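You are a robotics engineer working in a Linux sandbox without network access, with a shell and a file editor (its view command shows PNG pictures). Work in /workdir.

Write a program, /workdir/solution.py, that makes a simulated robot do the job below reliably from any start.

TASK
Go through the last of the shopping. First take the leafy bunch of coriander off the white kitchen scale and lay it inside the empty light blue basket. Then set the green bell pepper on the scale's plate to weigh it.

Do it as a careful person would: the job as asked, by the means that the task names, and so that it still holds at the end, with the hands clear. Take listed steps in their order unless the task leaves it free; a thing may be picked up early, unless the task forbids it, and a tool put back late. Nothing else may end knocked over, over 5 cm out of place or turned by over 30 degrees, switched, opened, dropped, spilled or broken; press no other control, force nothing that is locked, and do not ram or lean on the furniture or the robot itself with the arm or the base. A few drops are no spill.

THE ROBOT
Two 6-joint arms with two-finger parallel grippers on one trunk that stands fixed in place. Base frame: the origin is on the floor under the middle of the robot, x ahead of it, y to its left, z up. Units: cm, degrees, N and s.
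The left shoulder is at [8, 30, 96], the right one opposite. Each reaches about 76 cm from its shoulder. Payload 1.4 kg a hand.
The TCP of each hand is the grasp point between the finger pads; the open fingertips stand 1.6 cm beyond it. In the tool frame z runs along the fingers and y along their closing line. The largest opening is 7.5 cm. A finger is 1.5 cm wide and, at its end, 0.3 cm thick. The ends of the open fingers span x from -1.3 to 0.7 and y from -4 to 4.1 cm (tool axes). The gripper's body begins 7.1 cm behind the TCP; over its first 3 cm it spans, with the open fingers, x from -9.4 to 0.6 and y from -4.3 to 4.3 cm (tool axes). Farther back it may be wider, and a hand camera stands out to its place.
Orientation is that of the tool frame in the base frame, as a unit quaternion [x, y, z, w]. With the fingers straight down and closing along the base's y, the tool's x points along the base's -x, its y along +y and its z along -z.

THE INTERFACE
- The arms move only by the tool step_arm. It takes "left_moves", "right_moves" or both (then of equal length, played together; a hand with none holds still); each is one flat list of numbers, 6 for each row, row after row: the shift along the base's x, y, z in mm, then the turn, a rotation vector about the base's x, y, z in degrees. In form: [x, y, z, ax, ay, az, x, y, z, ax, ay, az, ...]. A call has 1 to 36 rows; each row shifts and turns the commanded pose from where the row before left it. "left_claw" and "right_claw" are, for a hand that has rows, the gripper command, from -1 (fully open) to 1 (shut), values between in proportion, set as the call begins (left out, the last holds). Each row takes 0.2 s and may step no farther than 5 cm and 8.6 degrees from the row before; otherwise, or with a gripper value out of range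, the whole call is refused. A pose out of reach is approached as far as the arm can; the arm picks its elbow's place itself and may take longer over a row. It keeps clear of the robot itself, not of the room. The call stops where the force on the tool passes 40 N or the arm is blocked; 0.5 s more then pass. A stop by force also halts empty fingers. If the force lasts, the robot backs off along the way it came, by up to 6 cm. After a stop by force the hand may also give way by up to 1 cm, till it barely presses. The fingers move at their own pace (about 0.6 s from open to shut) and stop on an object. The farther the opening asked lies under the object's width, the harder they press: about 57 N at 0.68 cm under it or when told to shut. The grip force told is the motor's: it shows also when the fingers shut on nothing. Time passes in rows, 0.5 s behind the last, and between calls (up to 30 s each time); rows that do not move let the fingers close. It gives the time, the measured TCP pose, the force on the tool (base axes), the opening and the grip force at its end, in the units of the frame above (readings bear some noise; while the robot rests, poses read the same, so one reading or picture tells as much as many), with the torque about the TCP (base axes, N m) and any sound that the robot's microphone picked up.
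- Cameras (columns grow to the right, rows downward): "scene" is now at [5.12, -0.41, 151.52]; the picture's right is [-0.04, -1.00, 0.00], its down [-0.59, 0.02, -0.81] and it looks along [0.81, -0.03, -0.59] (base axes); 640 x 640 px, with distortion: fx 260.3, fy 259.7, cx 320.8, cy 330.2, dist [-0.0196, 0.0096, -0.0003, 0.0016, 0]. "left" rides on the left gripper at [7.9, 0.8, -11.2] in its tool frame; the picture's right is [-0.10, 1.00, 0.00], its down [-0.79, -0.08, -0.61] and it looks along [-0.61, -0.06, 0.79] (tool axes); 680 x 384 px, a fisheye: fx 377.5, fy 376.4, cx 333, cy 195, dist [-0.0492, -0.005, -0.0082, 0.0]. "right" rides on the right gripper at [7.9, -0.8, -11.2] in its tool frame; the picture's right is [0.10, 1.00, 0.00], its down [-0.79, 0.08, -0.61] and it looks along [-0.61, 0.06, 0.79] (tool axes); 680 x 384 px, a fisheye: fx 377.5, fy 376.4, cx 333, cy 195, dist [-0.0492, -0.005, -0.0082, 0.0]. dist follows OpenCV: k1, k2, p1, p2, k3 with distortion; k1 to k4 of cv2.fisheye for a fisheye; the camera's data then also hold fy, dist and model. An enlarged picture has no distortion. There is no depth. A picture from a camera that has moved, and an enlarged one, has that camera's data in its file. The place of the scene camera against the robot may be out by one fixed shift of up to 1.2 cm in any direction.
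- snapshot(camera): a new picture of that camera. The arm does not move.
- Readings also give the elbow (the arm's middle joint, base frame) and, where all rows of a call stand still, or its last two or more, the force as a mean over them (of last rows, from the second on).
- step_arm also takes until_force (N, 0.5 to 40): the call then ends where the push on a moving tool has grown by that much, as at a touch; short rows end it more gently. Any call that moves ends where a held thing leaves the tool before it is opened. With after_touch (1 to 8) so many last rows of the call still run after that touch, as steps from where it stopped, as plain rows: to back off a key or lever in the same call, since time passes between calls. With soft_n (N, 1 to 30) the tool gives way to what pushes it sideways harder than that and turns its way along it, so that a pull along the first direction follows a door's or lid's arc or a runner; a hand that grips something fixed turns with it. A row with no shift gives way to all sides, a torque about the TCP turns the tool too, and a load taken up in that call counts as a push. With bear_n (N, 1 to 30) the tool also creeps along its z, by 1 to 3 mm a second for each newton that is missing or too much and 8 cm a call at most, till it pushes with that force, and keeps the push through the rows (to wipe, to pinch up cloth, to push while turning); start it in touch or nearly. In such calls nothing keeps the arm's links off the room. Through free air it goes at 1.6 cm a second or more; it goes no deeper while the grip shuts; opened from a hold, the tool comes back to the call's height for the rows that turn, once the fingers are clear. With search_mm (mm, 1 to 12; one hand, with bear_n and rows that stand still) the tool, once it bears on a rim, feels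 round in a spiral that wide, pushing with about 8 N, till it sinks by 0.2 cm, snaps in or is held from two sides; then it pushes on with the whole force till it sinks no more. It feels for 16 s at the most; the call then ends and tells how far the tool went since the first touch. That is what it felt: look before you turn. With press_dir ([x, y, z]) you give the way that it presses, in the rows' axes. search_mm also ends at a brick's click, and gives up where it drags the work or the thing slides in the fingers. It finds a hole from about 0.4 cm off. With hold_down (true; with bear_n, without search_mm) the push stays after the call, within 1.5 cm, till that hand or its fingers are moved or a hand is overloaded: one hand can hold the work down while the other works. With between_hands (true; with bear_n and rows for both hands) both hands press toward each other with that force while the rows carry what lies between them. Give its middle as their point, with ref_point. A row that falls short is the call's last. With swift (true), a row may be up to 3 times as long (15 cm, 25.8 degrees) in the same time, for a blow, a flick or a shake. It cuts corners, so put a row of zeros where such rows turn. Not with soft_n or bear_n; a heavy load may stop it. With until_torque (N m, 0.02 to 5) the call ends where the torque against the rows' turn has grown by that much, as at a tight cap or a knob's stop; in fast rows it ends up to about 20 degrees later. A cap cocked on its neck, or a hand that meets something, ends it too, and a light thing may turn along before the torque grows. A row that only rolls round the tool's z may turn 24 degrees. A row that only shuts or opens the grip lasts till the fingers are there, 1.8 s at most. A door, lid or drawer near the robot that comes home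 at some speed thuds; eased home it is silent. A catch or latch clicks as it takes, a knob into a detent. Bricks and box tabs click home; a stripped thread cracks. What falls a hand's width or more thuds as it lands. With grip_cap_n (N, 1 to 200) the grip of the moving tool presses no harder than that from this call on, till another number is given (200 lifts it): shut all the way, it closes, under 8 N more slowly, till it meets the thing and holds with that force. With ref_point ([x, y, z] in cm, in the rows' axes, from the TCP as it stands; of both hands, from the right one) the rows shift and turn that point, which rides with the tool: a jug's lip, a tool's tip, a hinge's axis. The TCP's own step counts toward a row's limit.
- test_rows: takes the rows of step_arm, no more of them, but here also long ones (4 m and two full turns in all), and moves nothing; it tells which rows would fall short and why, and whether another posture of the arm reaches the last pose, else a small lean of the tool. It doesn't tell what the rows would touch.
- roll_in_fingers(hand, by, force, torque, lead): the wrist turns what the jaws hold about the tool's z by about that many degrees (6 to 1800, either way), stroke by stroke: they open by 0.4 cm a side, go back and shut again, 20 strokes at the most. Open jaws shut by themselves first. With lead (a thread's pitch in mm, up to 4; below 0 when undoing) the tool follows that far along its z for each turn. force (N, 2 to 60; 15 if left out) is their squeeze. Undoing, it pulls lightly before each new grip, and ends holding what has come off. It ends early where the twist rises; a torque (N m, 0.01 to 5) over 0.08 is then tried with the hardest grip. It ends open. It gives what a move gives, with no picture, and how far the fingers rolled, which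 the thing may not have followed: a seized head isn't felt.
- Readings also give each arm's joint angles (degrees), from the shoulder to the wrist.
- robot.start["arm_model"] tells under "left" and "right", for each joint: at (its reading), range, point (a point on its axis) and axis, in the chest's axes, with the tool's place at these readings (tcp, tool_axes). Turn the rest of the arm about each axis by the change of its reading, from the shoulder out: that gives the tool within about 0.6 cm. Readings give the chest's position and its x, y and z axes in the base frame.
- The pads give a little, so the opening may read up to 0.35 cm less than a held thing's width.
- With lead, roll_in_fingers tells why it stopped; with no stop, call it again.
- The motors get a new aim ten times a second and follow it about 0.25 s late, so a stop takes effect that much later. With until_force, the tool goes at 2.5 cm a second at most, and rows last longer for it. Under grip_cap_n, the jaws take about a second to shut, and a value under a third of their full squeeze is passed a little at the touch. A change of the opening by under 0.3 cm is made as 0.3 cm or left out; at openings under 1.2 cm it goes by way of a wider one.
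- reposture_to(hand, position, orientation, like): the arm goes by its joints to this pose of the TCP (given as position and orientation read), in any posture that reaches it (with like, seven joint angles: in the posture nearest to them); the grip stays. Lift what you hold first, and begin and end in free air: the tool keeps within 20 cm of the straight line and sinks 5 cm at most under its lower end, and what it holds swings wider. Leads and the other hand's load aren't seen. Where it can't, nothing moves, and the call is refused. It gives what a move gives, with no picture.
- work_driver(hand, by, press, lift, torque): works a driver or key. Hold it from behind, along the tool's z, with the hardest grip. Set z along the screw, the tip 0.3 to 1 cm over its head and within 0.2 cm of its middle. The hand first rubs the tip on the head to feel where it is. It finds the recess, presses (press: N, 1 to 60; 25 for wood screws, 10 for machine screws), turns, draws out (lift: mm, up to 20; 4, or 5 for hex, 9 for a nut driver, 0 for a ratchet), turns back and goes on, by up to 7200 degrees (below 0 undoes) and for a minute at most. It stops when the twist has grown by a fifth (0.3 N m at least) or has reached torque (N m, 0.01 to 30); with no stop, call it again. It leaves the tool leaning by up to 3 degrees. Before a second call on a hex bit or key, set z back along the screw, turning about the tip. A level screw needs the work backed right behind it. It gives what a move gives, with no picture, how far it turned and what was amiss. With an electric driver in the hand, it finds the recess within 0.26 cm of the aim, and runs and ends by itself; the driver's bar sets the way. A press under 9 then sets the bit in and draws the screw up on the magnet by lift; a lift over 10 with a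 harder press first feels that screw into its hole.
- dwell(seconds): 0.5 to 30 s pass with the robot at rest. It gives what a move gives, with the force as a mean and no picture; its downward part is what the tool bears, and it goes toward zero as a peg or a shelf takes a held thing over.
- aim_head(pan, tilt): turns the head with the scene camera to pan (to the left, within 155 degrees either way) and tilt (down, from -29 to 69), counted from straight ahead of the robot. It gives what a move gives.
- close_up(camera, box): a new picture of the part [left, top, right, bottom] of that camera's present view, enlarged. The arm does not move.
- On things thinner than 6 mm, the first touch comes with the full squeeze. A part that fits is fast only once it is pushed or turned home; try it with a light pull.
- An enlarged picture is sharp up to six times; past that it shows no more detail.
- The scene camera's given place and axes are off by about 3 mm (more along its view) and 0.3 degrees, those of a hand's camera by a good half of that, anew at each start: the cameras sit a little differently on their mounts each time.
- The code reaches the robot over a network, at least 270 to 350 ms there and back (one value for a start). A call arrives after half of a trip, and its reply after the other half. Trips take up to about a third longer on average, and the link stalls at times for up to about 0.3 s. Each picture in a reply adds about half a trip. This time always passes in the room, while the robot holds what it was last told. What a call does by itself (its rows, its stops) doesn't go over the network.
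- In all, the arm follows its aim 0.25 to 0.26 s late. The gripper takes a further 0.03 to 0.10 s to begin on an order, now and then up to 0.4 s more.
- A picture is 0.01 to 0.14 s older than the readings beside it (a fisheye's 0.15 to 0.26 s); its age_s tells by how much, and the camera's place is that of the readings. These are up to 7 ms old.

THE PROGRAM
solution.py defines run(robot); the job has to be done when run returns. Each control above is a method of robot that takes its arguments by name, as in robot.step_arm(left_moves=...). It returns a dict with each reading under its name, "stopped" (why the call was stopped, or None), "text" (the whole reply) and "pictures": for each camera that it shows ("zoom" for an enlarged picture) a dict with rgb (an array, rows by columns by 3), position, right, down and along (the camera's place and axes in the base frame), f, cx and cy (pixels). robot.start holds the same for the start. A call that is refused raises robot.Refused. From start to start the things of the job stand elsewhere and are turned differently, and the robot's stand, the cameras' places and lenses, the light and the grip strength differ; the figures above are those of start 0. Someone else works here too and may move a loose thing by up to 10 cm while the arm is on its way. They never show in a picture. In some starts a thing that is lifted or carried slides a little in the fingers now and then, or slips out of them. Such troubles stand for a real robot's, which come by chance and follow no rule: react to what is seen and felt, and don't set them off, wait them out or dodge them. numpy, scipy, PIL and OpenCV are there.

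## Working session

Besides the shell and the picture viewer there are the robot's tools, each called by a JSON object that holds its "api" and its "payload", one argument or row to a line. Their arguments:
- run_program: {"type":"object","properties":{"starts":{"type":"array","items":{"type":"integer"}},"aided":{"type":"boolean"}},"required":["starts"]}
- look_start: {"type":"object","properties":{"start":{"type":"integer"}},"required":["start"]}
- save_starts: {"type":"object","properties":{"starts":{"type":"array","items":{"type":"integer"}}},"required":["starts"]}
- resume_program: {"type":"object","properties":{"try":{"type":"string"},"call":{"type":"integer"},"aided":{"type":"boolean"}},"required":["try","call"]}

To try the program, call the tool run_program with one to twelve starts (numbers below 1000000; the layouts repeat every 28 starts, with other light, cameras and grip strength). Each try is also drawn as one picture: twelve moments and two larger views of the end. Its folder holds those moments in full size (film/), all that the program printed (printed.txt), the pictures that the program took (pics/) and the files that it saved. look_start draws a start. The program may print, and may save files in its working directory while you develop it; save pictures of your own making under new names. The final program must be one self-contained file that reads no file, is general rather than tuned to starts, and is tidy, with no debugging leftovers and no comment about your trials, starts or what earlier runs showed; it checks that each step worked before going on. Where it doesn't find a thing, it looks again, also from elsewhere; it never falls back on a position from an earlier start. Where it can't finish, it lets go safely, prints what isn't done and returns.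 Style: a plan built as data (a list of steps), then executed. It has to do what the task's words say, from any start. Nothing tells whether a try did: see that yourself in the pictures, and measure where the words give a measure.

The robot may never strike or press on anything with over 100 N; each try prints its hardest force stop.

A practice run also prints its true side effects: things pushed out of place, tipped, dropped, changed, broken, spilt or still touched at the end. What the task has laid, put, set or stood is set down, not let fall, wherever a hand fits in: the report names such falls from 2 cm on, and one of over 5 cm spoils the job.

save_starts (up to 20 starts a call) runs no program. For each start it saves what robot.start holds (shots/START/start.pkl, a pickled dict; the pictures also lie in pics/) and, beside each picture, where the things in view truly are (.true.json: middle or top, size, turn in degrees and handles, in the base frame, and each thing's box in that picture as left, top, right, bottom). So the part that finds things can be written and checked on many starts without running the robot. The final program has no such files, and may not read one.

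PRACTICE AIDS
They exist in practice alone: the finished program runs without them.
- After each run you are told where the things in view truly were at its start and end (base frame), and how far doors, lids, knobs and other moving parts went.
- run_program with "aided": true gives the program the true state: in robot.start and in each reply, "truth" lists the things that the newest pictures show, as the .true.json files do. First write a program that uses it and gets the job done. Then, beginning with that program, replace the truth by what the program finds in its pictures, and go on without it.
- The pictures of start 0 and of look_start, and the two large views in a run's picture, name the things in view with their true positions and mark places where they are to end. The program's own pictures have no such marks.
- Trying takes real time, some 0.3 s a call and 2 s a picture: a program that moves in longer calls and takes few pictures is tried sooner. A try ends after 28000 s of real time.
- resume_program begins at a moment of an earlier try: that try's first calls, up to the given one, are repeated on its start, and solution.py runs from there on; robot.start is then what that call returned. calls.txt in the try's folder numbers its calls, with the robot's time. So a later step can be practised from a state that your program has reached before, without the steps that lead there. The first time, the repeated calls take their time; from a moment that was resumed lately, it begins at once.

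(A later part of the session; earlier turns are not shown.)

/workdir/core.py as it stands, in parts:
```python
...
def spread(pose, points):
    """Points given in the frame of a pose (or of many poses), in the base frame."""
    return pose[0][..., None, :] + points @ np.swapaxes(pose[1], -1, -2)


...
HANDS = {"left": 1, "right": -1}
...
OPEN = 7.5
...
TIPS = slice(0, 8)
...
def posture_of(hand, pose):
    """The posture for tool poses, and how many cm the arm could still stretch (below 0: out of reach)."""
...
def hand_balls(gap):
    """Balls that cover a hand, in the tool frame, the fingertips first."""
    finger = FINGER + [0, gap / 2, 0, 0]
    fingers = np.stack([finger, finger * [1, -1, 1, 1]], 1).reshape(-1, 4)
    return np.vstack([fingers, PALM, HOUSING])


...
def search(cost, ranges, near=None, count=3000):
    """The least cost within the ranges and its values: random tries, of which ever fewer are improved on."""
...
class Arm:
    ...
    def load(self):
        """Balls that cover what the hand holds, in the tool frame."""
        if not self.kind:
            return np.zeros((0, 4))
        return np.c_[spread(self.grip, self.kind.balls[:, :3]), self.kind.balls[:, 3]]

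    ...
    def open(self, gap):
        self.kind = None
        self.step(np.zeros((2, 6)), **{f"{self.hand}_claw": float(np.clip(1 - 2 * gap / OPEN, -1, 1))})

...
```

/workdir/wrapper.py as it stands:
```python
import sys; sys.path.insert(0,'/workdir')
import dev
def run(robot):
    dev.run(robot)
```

```bash
cd /workdir; sed -n '68,140p' runs/036_start411890/calls.txt | awk '{printf "%s %s %s; ",$1,$2,$4}'; echo; ls runs/036_start411890/pics | grep png | tr '\n' ' '; echo; for r in 037_start536558 037_start567725; do echo $r; awk '{printf "%s ",substr($4,1,2)}' runs/$r/calls.txt; echo; done
```

```text
68 147.9 close_up; 69 153.5 step_arm; 70 160.4 step_arm; 71 161.8 aim_head; 72 162.1 close_up; 73 163.8 dwell; 74 164.2 snapshot; 75 167.1 step_arm; 76 168.5 dwell; 77 168.8 snapshot; 78 171.4 step_arm; 79 173.0 step_arm; 80 174.8 step_arm; 81 176.3 step_arm; 82 177.7 dwell; 83 178.0 snapshot; 84 180.5 step_arm; 85 182.9 step_arm; 86 189.8 step_arm; 87 191.5 aim_head; 88 191.8 snapshot; 89 194.6 aim_head; 90 194.9 close_up; 91 196.8 aim_head; 92 197.1 close_up; 93 200.0 aim_head; 94 200.3 close_up; 95 205.2 step_arm; 96 212.3 step_arm; 97 213.7 aim_head; 98 214.0 close_up; 99 215.7 dwell; 100 216.0 snapshot; 101 218.8 step_arm; 102 220.3 dwell; 103 220.6 snapshot; 104 223.1 step_arm; 105 224.3 step_arm; 106 225.6 step_arm; 107 227.0 dwell; 108 227.3 snapshot; 109 229.6 step_arm; 110 230.9 step_arm; 111 233.9 step_arm; 112 235.6 step_arm; 113 237.4 step_arm; 114 239.0 dwell; 115 239.3 snapshot; 116 245.8 step_arm; 117 247.2 dwell; 118 247.5 snapshot; 119 249.4 aim_head; 120 249.7 close_up; 121 251.7 aim_head; 122 252.1 close_up; 123 256.3 step_arm; 124 257.8 step_arm; 125 259.0 step_arm; 126 260.2 step_arm; 127 263.5 step_arm; 128 264.9 step_arm; 129 267.4 step_arm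; 130 268.8 dwell; 131 269.1 snapshot; 132 275.5 step_arm; 133 277.2 aim_head; 134 277.5 snapshot; 135 280.3 aim_head; 136 280.7 close_up; 137 282.6 aim_head; 138 283.0 close_up; 139 285.7 aim_head; 140 286.0 close_up; 
000_left.png 000_right.png 000_scene.png 010_scene.png 012_zoom.png 015_zoom.png 021_zoom.png 023_left.png 027_left.png 031_left.png 039_left.png 046_left.png 048_zoom.png 050_zoom.png 065_left.png 070_scene.png 072_zoom.png 074_zoom.png 077_zoom.png 079_scene.png 081_zoom.png 083_zoom.png 086_zoom.png 091_zoom.png 093_left.png 096_left.png 103_left.png 110_scene.png 112_zoom.png 114_zoom.png 116_zoom.png 121_zoom.png 123_left.png 127_left.png 132_left.png 140_left.png 144_left.png 146_zoom.png 148_zoom.png 158_left.png 162_scene.png 164_zoom.png 166_zoom.png 168_zoom.png 
037_start536558
st st st st st st ai sn ai cl ai cl st st ai cl dw sn st dw sn st st st dw sn st st st st st st st dw sn st st st dw sn st st dw sn st dw sn st st dw sn st st st st st st st dw sn st dw sn ai cl ai cl st st st st st st st dw sn st ai sn ai cl ai cl ai cl ai sn ai cl ai sn ai cl ai sn ai cl st st dw sn st ai sn ai cl ai cl ai cl st st ai cl dw sn st dw sn st st st st dw sn st st st st st st st dw sn st dw sn ai cl ai cl st st st st st st st st dw sn st ai sn ai cl ai cl ai cl 
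037_start567725
st st st st st st ai sn ai cl ai cl st st ai cl dw sn st dw sn st st dw sn st st st st st st st st st st dw sn st st st st dw sn st st dw sn st dw sn st st dw sn st st st st st st st st st dw sn st dw sn ai cl ai cl st st st st st st dw sn st ai sn ai cl ai cl ai cl ai cl ai sn ai cl ai sn ai cl ai cl ai sn ai cl ai cl st st dw sn st ai sn ai cl ai cl ai cl ai cl st st ai cl dw sn st dw sn st st dw sn st st st st st st dw sn st dw sn ai cl ai cl st st st st st st st dw sn st ai sn ai cl ai cl ai cl ai cl 
```

View /workdir/runs/036_start411890/film.png

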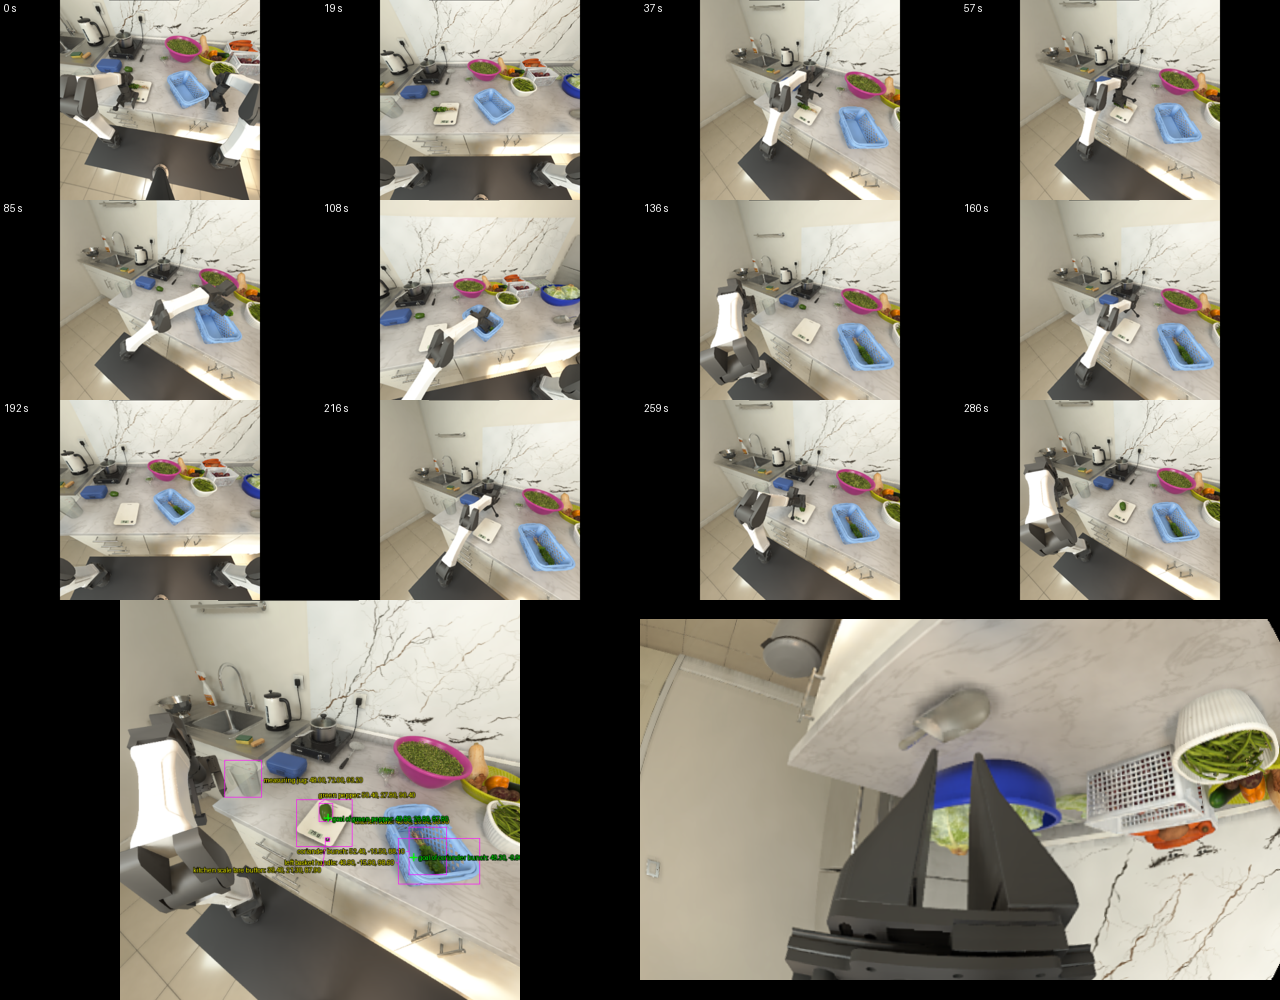

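```bash
cd /workdir && python3 -c "
from PIL import Image
import json
d='runs/036_start411890/pics/'
W=Image.new('RGB',(1360,768))
for i,f in enumerate(('096_left','103_left','127_left','132_left')):
    W.paste(Image.open(d+f+'.png').convert('RGB'),(680*(i%2),384*(i//2)))
    j=json.load(open(d+f+'.json'));print(f,{k:j[k] for k in j if k in('position','along','right')})
W.save('/tmp/v.png')"; sed -n '1,3p;83,86p' runs/036_start411890/calls.txt | cut -c1-300
```

```text
096_left {'position': [61.47, 31.89, 92.84], 'right': [-0.8475, 0.3807, -0.3698], 'along': [0.3858, 0.9204, 0.0635]}
103_left {'position': [63.46, 32.31, 91.19], 'right': [-0.8855, 0.3384, -0.3182], 'along': [0.3473, 0.9373, 0.0305]}
127_left {'position': [60.4, 31.72, 94.18], 'right': [-0.8502, 0.4614, -0.2534], 'along': [0.4764, 0.8793, 0.0027]}
132_left {'position': [61.95, 32.86, 92.44], 'right': [-0.8395, 0.4644, -0.282], 'along': [0.4787, 0.8778, 0.0205]}
1 1.5 s step_arm
2 5.4 s step_arm
3 8.4 s step_arm
83 178.0 s snapshot
84 180.5 s step_arm
85 182.9 s step_arm
86 189.8 s step_arm
```

View /tmp/v.png

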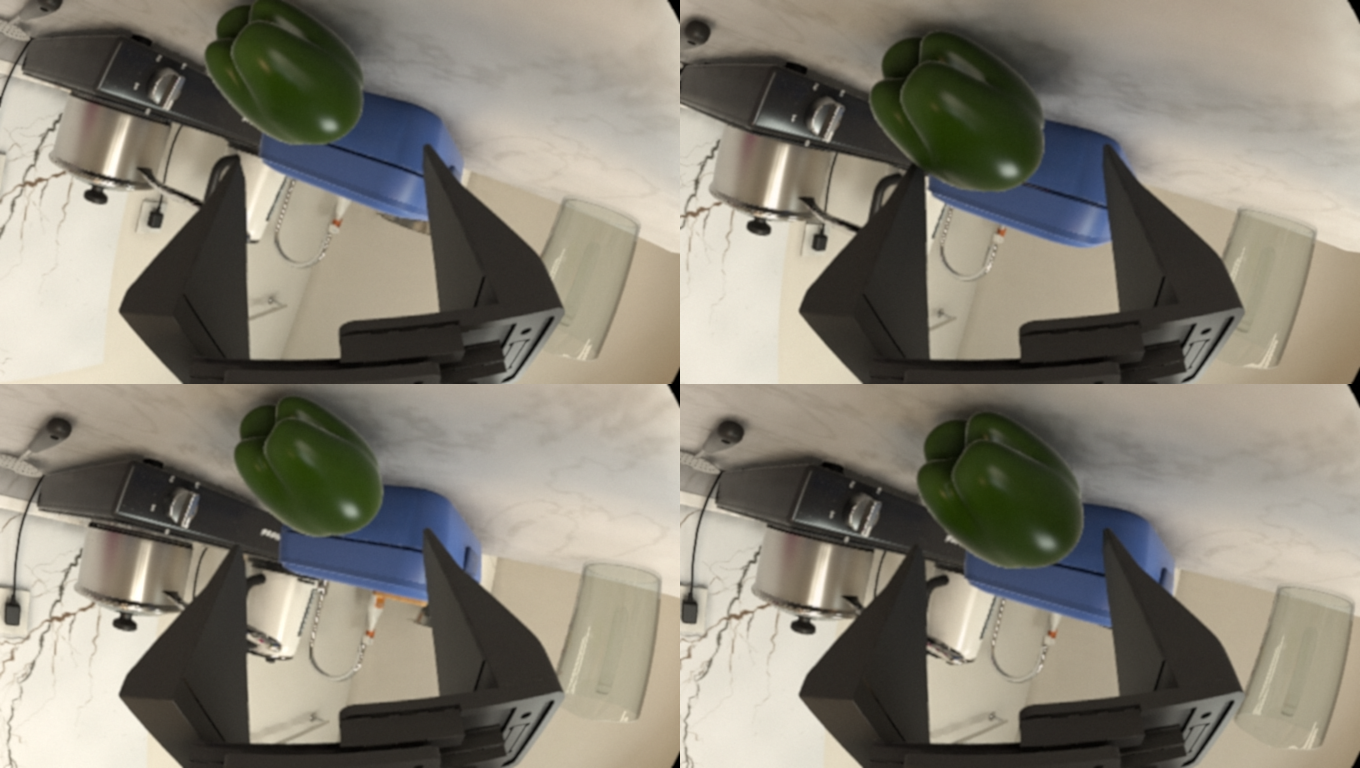

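```bash
cd /workdir && cp wrapper.py solution.py
```

```text
(no output)
```

{"api": "run_program", "payload": {
  "starts": [411890],
  "aided": true
}}

```text
start 411890: the program ran to its end; ended at 230 s after 111 calls; force stops 0; side effects: none; picture: runs/038_start411890/film.png
truly, at the start (base frame, cm): coriander bunch middle [50.0, 29.3, 89.5], turned -90.0 degrees; blue basket top [49.5, -10.0, 86.4], turned 33.0 degrees; green pepper middle [71.0, 45.2, 88.6], turned 107.0 degrees; kitchen scale pan top [49.8, 26.8, 87.8], turned -90.0 degrees; kitchen scale tare button middle [39.4, 21.3, 87.9], slid to -0.0 (shut 0.0, open 0.2); left basket handle middle [40.8, -15.7, 98.6], turned to -0.0 degrees (shut 0.0, open 100.0); kitchen scale middle [48.0, 26.8, 86.9], turned -90.0 degrees; blue basket middle [49.5, -10.0, 92.5], turned 33.0 degrees; green bean middle [67.7, -41.7, 94.5], turned -103.0 degrees; top left unit drawer middle [53.8, 43.5, 73.5], slid to 0.0 (shut 0.0, open 47.5); green bean middle [72.0, -37.4, 91.9], turned -132.0 degrees; right basket handle middle [58.2, -4.3, 98.6], turned to -0.0 degrees (shut 0.0, open 100.0); green bean middle [69.7, -45.2, 93.9], turned -37.0 degrees; green bean middle [72.3, -37.9, 93.7], turned -132.0 degrees; green bean middle [72.7, -36.4, 93.4], turned -138.0 degrees; green bean middle [73.2, -34.7, 93.3], turned -158.0 degrees
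truly, at the end (base frame, cm): coriander bunch middle [53.4, -12.7, 88.1], turned -143.0 degrees; blue basket top [50.1, -9.8, 86.4], turned 34.0 degrees; green pepper middle [50.4, 27.9, 90.4], turned 37.0 degrees; kitchen scale pan top [49.8, 26.8, 87.8], turned -90.0 degrees; measuring jug middle [48.0, 72.0, 93.2], turned 110.0 degrees; kitchen scale tare button middle [39.4, 21.3, 87.9], slid to -0.0 (shut 0.0, open 0.2); left basket handle middle [41.5, -15.6, 98.6], turned to -0.0 degrees (shut 0.0, open 100.0); kitchen scale middle [48.0, 26.8, 86.9], turned -90.0 degrees
truly, parts that move: kitchen scale tare button slides from 0 (shut) to 2 (open) mm: -0 at the start, -0 to -0 on the way, -0 at the end; left basket handle turns from 0 (shut) to 100 (open) degrees: -0 at the start, -0 to -0 on the way, -0 at the end; top left unit drawer slides from 0 (shut) to 475 (open) mm: 0 at the start, 0 to 0 on the way, 0 at the end; right basket handle turns from 0 (shut) to 100 (open) degrees: -0 at the start, -0 to -0 on the way, -0 at the end; freezer box lid turns from 0 (shut) to 105 (open) degrees: -0 at the start, -0 to -0 on the way, -0 at the end; second left unit drawer slides from 0 (shut) to 475 (open) mm: 0 at the start, 0 to 0 on the way, 0 at the end; ceramic hot plate heat dial turns from 210 (shut) to 0 (open) degrees: 210 at the start, 210 to 210 on the way, 210 at the end
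Done: raise the hands out of the head camera's way.
Done: lay the coriander in the basket.
Done: set the pepper on the scale's plate.
```

```bash
cd /workdir && cp old/solution_035.py solution.py; awk '$1>=66 && $1<=112' runs/038_start411890/log.txt | grep -v "greens\|SURVEY scale\|SURVEY basket" | cut -c1-200
```

```text
 66 146.0     left 2 {'left_claw': -1.0} -> [ 22.28  53.33 113.97] gap 7.49 F [2.2 1.  2.1] 
 66 146.0 way clearance 4.0 2s
 67 153.0     left 21  -> [68.14 36.91 95.81] gap 7.49 F [-15.1   1.1  -2.2] 
 69 154.3 glance None misfit 0.22
 71 156.4 peer left pepper [71.51 45.84 89.15] 106 p-0 ERR [0.51 0.64 0.55] -1.5 misfit 0.12  
 72 159.7     left 7  -> [67.52 44.24 92.93] gap 7.49 F [13.3 -0.3  1.8] 
 74 161.1 peer left pepper [71.28 46.05 89.63] 106 p-0 ERR [0.28 0.85 1.03] -1.4 misfit 0.14  
 75 164.0     left 5  -> [69.01 45.45 92.38] gap 7.49 F [12.8  1.6  0.8] 
 75 164.0 settled [-0.02  0.04 -0.21] 3.0 deg [  6.93  62.48  36.34  38.42  40.12 -62.48]
 77 165.4 peer left pepper [71.25 46.05 89.65] 106 p-0 ERR [0.25 0.85 1.05] -1.4 misfit 0.14  
 78 168.5     left 5  -> [70.49 46.25 90.56] gap 7.49 F [-8.8 -1.9  0.2] 
 79 170.1     left 3  -> [69.46 46.41 88.95] gap 7.49 F [14.5  1.5  0.6] 
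 80 171.7     left 3  -> [70.7  46.53 91.53] gap 7.49 F [5.4 0.2 0.9] 
 81 173.2     left 3  -> [70.42 46.25 89.78] gap 7.49 F [-14.9  -1.9  -1.1] 
 81 173.2 settled [-0.06 -0.15 -0.42] 0.8 deg [  8.09  65.04  38.22  30.88  37.16 -59.56]
 82 175.9     left 6 {'left_claw': 1.0, 'grip_cap_n': 25} -> [70.33 46.41 89.39] gap 5.54 F [-4.8 -0.6  0.4] 
 83 177.5     left 4 {'left_claw': 1.0, 'grip_cap_n': 25} -> [70.33 46.41 89.39] gap 5.54 F [-4.3 -0.5 -0.1] 
 84 179.5     left 6  -> [69.96 46.51 91.88] gap 5.54 F [-6.5 -1.8 -1.6] 
 86 181.0 held left pepper [70.32 45.29 92.21] 75 p2 ERR [ 1.02 -0.01  1.11] -36.8 misfit 0.46 along 1.1
 86 181.0 LAY 0.9 [-0.01  0.01 -0.02  3.99  2.31]
 86 181.0 MEET None 0s
 86 181.0 way clearance 5.8 1s
 87 188.6     left 22  -> [53.1  28.31 92.46] gap 5.51 F [4.6 1.  0.3] 
 89 190.0 held left pepper [51.64 27.56 92.76] 3 p4 ERR [-0.66 -0.64  1.06] -36.3 misfit 0.40 along 1.5
 91 192.2 glance scale [49.   27.33 86.  ] 0 p0 ERR [1.   0.53 0.  ] 0.0 misfit 0.40
 93 194.6 LOAD pepper [53.44 27.66 92.1 ] 2 p4 ERR [ 1.14 -0.44  0.4 ] -37.3 misfit 0.38 | read pepper [51.59 28.24 91.75] 2 p4 ERR [-0.71  0.14  0.05] -37.4
 93 194.6 LAY 1.0 [-0.01  0.01 -0.01  4.82  2.08]
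 93 194.6 way clearance 4.7 1s
 94 199.2     left 7  -> [50.4 28.  92.8] gap 5.51 F [ 4.6  0.  -1.5] 
 95 200.7     left 3  -> [50.17 28.08 92.17] gap 5.51 F [1.8 0.3 0.8] 
 96 201.9     left 2  -> [50.15 27.9  92.32] gap 5.51 F [-4.2 -0.7 -0.8] 
 97 203.2     left 2  -> [50.41 27.9  92.52] gap 5.51 F [-4.5 -1.1 -1.1] 
 97 203.2 settled [-0.05 -0.07 -0.04] 0.3 deg [  4.45   9.35 122.73  -4.28 -16.2  -12.27]
 98 206.4     left 12 {'bear_n': 2, 'press_dir': [0, 0, -1]} -> [51.21 27.99 91.17] gap 5.51 F [ 0.1 -1.4  2.1] 
 98 206.4 touched [51.21 27.99 91.17]
 99 207.8     left 2 {'left_claw': -0.9493333333333331} -> [51.24 27.98 91.09] gap 7.31 F [0.  0.5 2.8] 
100 210.3     left 8  -> [47.62 29.72 94.16] gap 7.31 F [ 0.2 -0.6 -3.1] 
102 211.7 peer left pepper [49.62 27.56 91.81] -0 p0 ERR [-0.78 -0.34  1.41] -37.2 misfit 0.48  
102 211.7 way clearance 0.3 2s
103 218.4     left 18  -> [ 21.51  52.99 112.54] gap 7.31 F [-0.5 -2.1 -5.1] 
111 229.0 SURVEY pepper [51.47 28.62 90.4 ] 38 p0 ERR [1.07 0.72 0.  ] 0.6
111 229.0 SURVEY coriander [ 55.1  -12.82  88.2 ] 219 p0 ERR [ 1.7  -0.12  0.1 ] 1.9 zspan 3.7
111 229.0 PRINT Done: set the pepper on the scale's plate.
```

```bash
cd /workdir && export OMP_NUM_THREADS=1 OPENBLAS_NUM_THREADS=1 && cat > /tmp/c.py <<'E'
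import json,glob,sys
sys.path.insert(0,'/workdir')
from core import *
np.set_printoptions(precision=2,suppress=True,linewidth=200)
def tool(f,hand):
    j=json.load(open(f));s=HANDS[hand]
    C=np.array([j['right'],j['down'],j['along']]).T
    T=np.array([[-0.10*s,1,0],[-0.79,-0.08*s,-0.61],[-0.61,-0.06*s,0.79]]).T
    R=Rotation.from_matrix(C@np.linalg.inv(T)).as_matrix()
    return np.array(j['position'])-R@[7.9,0.8*s,-11.2],R
for f in ('036_start411890/pics/096_left','036_start411890/pics/103_left','036_start411890/pics/132_left','036_start411890/pics/140_left'):
    p=tool('runs/'+f+'.json','left');b=hand_balls(OPEN);z=spread(p,b[:,:3])[:,2]-b[:,3]
    print(f,p[0],'z axis',p[1][:,2],'posture',posture_of('left',p)[0],'tips %.2f camera %.2f'%(z[TIPS].min(),z[-2:].min()))
E
python3 /tmp/c.py; grep -h "GRIP" runs/038_start411890/log.txt; grep -h GRIP runs/0[23]*/log.txt | awk '{$1="";$2="";print}' | sed 's/ \+/ /g' | sort | uniq | wc -l
```

```text
036_start411890/pics/096_left [66.98 44.46 93.2 ] z axis [ 0.53  0.67 -0.52] posture [  6.84  47.4   65.64  17.4   37.31 -58.65] tips 90.31 camera 91.24
036_start411890/pics/103_left [68.41 45.11 91.08] z axis [ 0.46  0.69 -0.55] posture [  6.92  57.26  49.82  28.49  39.02 -60.94] tips 88.35 camera 89.63
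036_start411890/pics/132_left [68.67 44.83 92.19] z axis [ 0.54  0.62 -0.57] posture [  7.87  55.11  51.28  26.34  32.9  -52.46] tips 89.57 camera 90.89
036_start411890/pics/140_left [69.53 45.75 91.76] z axis [ 0.52  0.62 -0.59] posture [  8.64  61.5   39.21  33.51  32.56 -51.97] tips 89.21 camera 90.72
 12  24.4 GRIP left 0 [-3.94  5.43 -3.91 -0.04] 4s
 65 139.9 GRIP left 0 [-30.   -51.74 -29.34   0.69] 3s
115
```

```bash
cd /workdir && cat > /tmp/st4.py <<'E'
import glob,re,numpy as np
np.set_printoptions(precision=2,suppress=True,linewidth=200)
def vec(s): return np.array([float(x) for x in s.split()])
rows=[]
for f in sorted(glob.glob('runs/0[123]*/log.txt')):
    if int(f[5:8])<14: continue
    L=open(f).read().split('\n')
    for i,l in enumerate(L):
        m=re.search(r'settled \[(.*?)\] (\S+) deg \[(.*?)\]',l)
        if not m: continue
        seq=[];k=i-1
        while k>0 and len(seq)<4:
            if 'MOVED' in L[k] or 'TEXT' in L[k]: k-=1; continue
            s=re.search(r'     (left|right) (\d+)  -> \[(.*?)\]',L[k])
            if not s: break
            seq.insert(0,(int(s[2]),vec(s[3])));k-=1
        goal=seq[-1][1]-vec(m[1])
        e=[p-goal for n,p in seq]
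        while len(e)>1 and np.linalg.norm(e[0])>3: e=e[1:]
        rows.append((vec(m[3])[2],e,f))
for lo,hi in((30,40),(40,46),(46,55),(55,70),(70,160)):
    R=[r for r in rows if lo<=r[0]<hi]
    n=[np.linalg.norm(r[1],axis=1) for r in R]
    worse=[x[1:].max() if len(x)>1 else 0 for x in n]
    low=[min([e[2] for e in r[1]]) for r in R]
    print(lo,hi,len(R),'first %.2f'%np.mean([x[0] for x in n]),'final %.2f max %.2f'%(np.mean([x[-1] for x in n]),np.max([x[-1] for x in n])),'later max: p90 %.2f max %.2f'%(np.percentile(worse,90),np.max(worse)),'lowest z p10 %.2f min %.2f'%(np.percentile(low,10),np.min(low)))
for r in rows:
    n=np.linalg.norm(r[1],axis=1)
    if len(n)>1 and n[1:].max()>0.95: print('%.0f'%r[0],n,np.array(r[1])[:,2],r[2][5:-8])
E
python3 /tmp/st4.py
```

```text
30 40 82 first 0.77 final 0.30 max 1.99 later max: p90 0.93 max 2.00 lowest z p10 -0.78 min -1.81
40 46 89 first 0.66 final 0.19 max 0.84 later max: p90 0.60 max 0.84 lowest z p10 -0.64 min -1.13
46 55 104 first 0.70 final 0.21 max 1.00 later max: p90 0.60 max 1.08 lowest z p10 -0.57 min -1.07
55 70 64 first 0.77 final 0.18 max 0.48 later max: p90 0.60 max 1.47 lowest z p10 -0.53 min -1.42
70 160 101 first 0.79 final 0.16 max 1.62 later max: p90 0.87 max 1.74 lowest z p10 -0.91 min -1.40
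25 [0.53 1.44 0.58 0.07] [ 0.33 -1.38 -0.56 -0.06] 014_start2800
47 [1.12 1.06 1.04 1.  ] [0.99 0.94 0.95 0.92] 014_start2919
100 [1.46 1.27 0.14] [-1.34 -1.2  -0.11] 014_start2948
30 [1.9  1.17 0.11] [-1.81  1.15 -0.03] 014_start3010
35 [0.76 1.04 0.75 0.69] [-0.74  1.02 -0.74  0.68] 014_start3039
33 [0.69 1.31 1.23 1.58] [-0.41  0.68  0.41  0.45] 014_start3068
36 [0.97 1.22 0.27 0.09] [ 0.94 -1.17  0.2  -0.08] 014_start3068
36 [0.6  0.28 1.24 0.05] [-0.54 -0.2   1.22 -0.02] 015_start294
37 [1.26 0.43 1.41 0.48] [ 0.92 -0.32 -1.37  0.47] 015_start294
68 [0.49 1.28 0.52 0.19] [-0.25 -1.21 -0.5   0.19] 015_start294
118 [1.12 1.27 0.12] [-1.06 -1.23  0.04] 019_start321
127 [1.65 1.74 1.72 1.62] [-1.4  -1.26 -1.22 -1.15] 019_start94
131 [1.07 0.97 0.06] [-1.03 -0.95 -0.05] 021_start345
119 [1.17 1.16 0.07] [-1.11 -1.1   0.02] 021_start349
66 [0.88 1.47 0.69 0.22] [-0.76 -1.42 -0.66 -0.16] 021_start353
118 [1.14 1.13 0.05] [-1.08 -1.08 -0.03] 022_start349
35 [2.16 2.   1.96 1.99] [2.03 1.71 1.58 1.36] 022_start378
120 [1.03 1.05 0.12] [-0.93 -0.98  0.09] 023_start414
53 [0.82 0.32 1.08 0.45] [ 0.8  -0.3  -1.07 -0.44] 024_start431
132 [1.1  0.99 0.17] [-0.96 -0.89  0.14] 034_start53
38 [0.39 1.61 1.35 0.45] [ 0.36 -1.25  1.33 -0.42] 038_start411890
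```

```bash
cd /workdir && python3 -c "
from PIL import Image,ImageDraw
import glob
ds=sorted(glob.glob('runs/03[567]_start*'))
W=Image.new('RGB',(7*280,4*230))
for i,d in enumerate(ds):
    im=Image.open(d+'/film.png').convert('RGB').crop((120,600,520,1000)).crop((40,90,400,386)).resize((280,230),Image.LANCZOS)
    ImageDraw.Draw(im).text((3,3),d.split('start')[1],fill=(255,0,0))
    W.paste(im,(280*(i%7),230*(i//7)))
W.save('/tmp/v.png');print(len(ds))"; cmp solution.py old/solution_035.py && cmp solution.py runs/037_start588503/solution.py && echo same file as tried; python3 -m pyflakes solution.py 2>/dev/null; grep -n "open(\|import \|truth" solution.py | grep -v "arm.open\|self.open\|giver.open\|taker.open\|def open"; cat runs/03[567]_start*/printed.txt | cut -c1-60 | sort | uniq -c
```

```text
28
same file as tried
7:from contextlib import suppress
8:from copy import copy
9:from dataclasses import dataclass, field, replace
11:import cv2
12:import numpy as np
13:from scipy.optimize import least_squares, minimize
14:from scipy.spatial.transform import Rotation
     28 Done: lay the coriander in the basket.
     28 Done: raise the hands out of the head camera's way.
     28 Done: set the pepper on the scale's plate.
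      1 Setback: the left arm stopped (stopped in row 4 (left hand):
```

View /tmp/v.png

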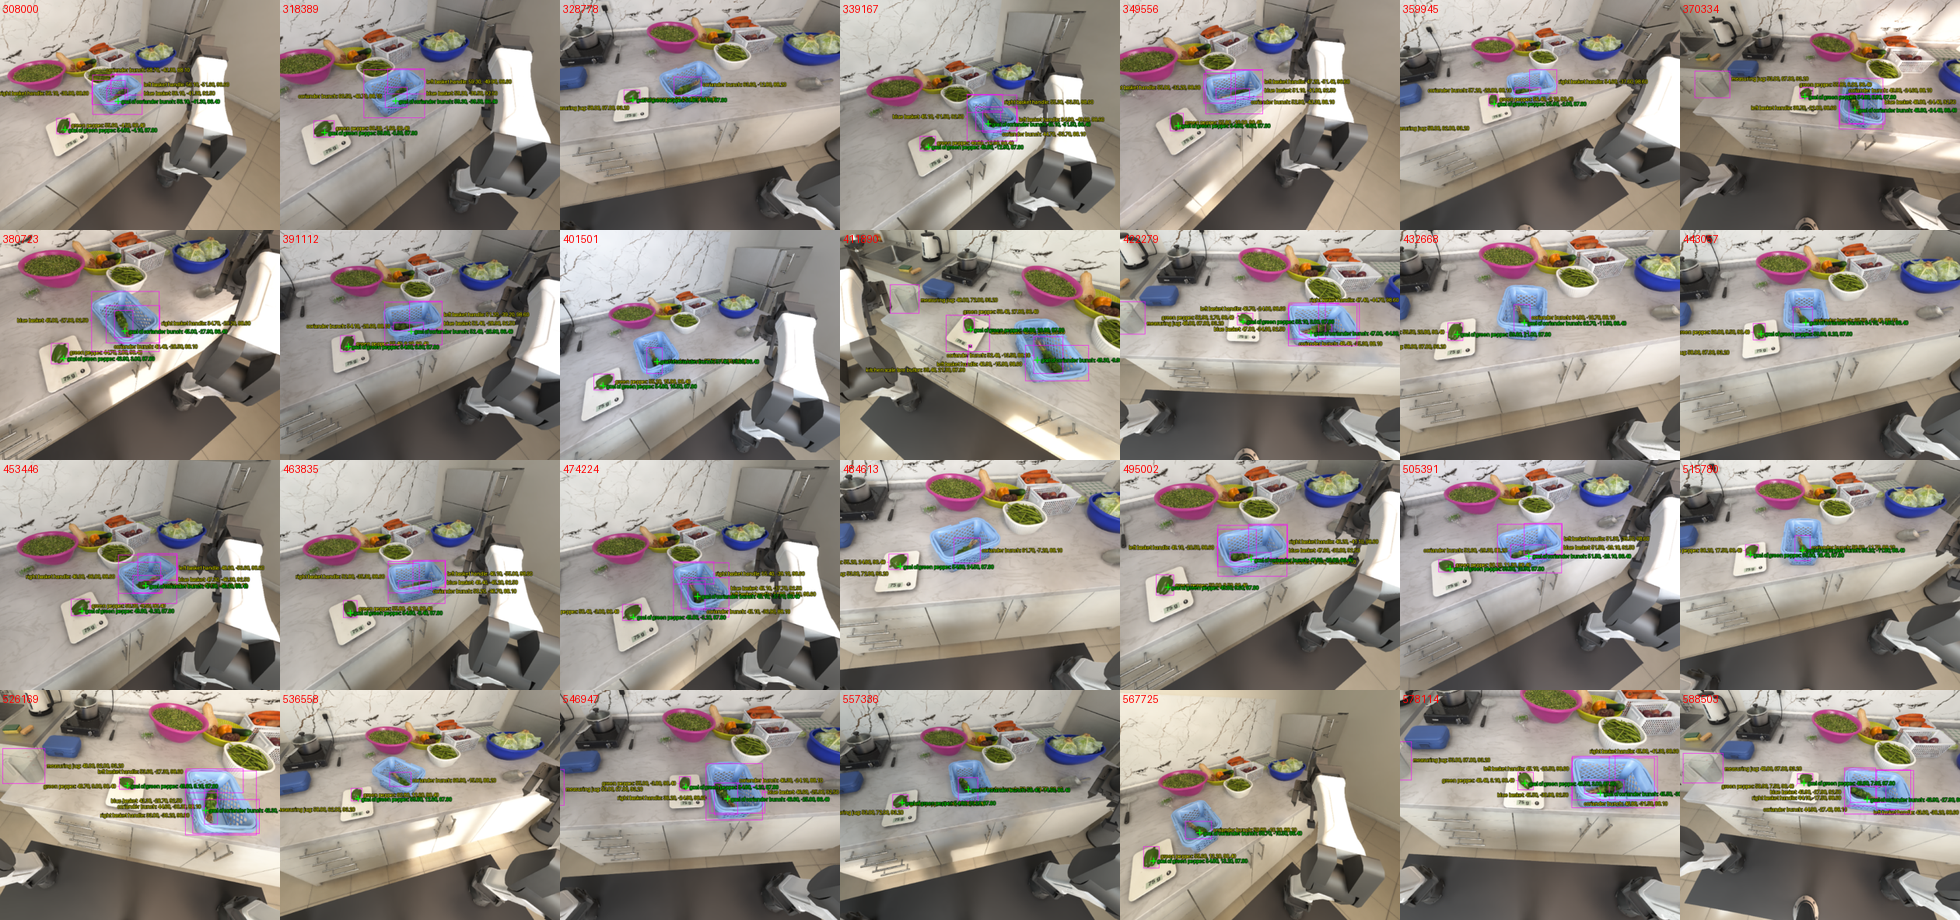

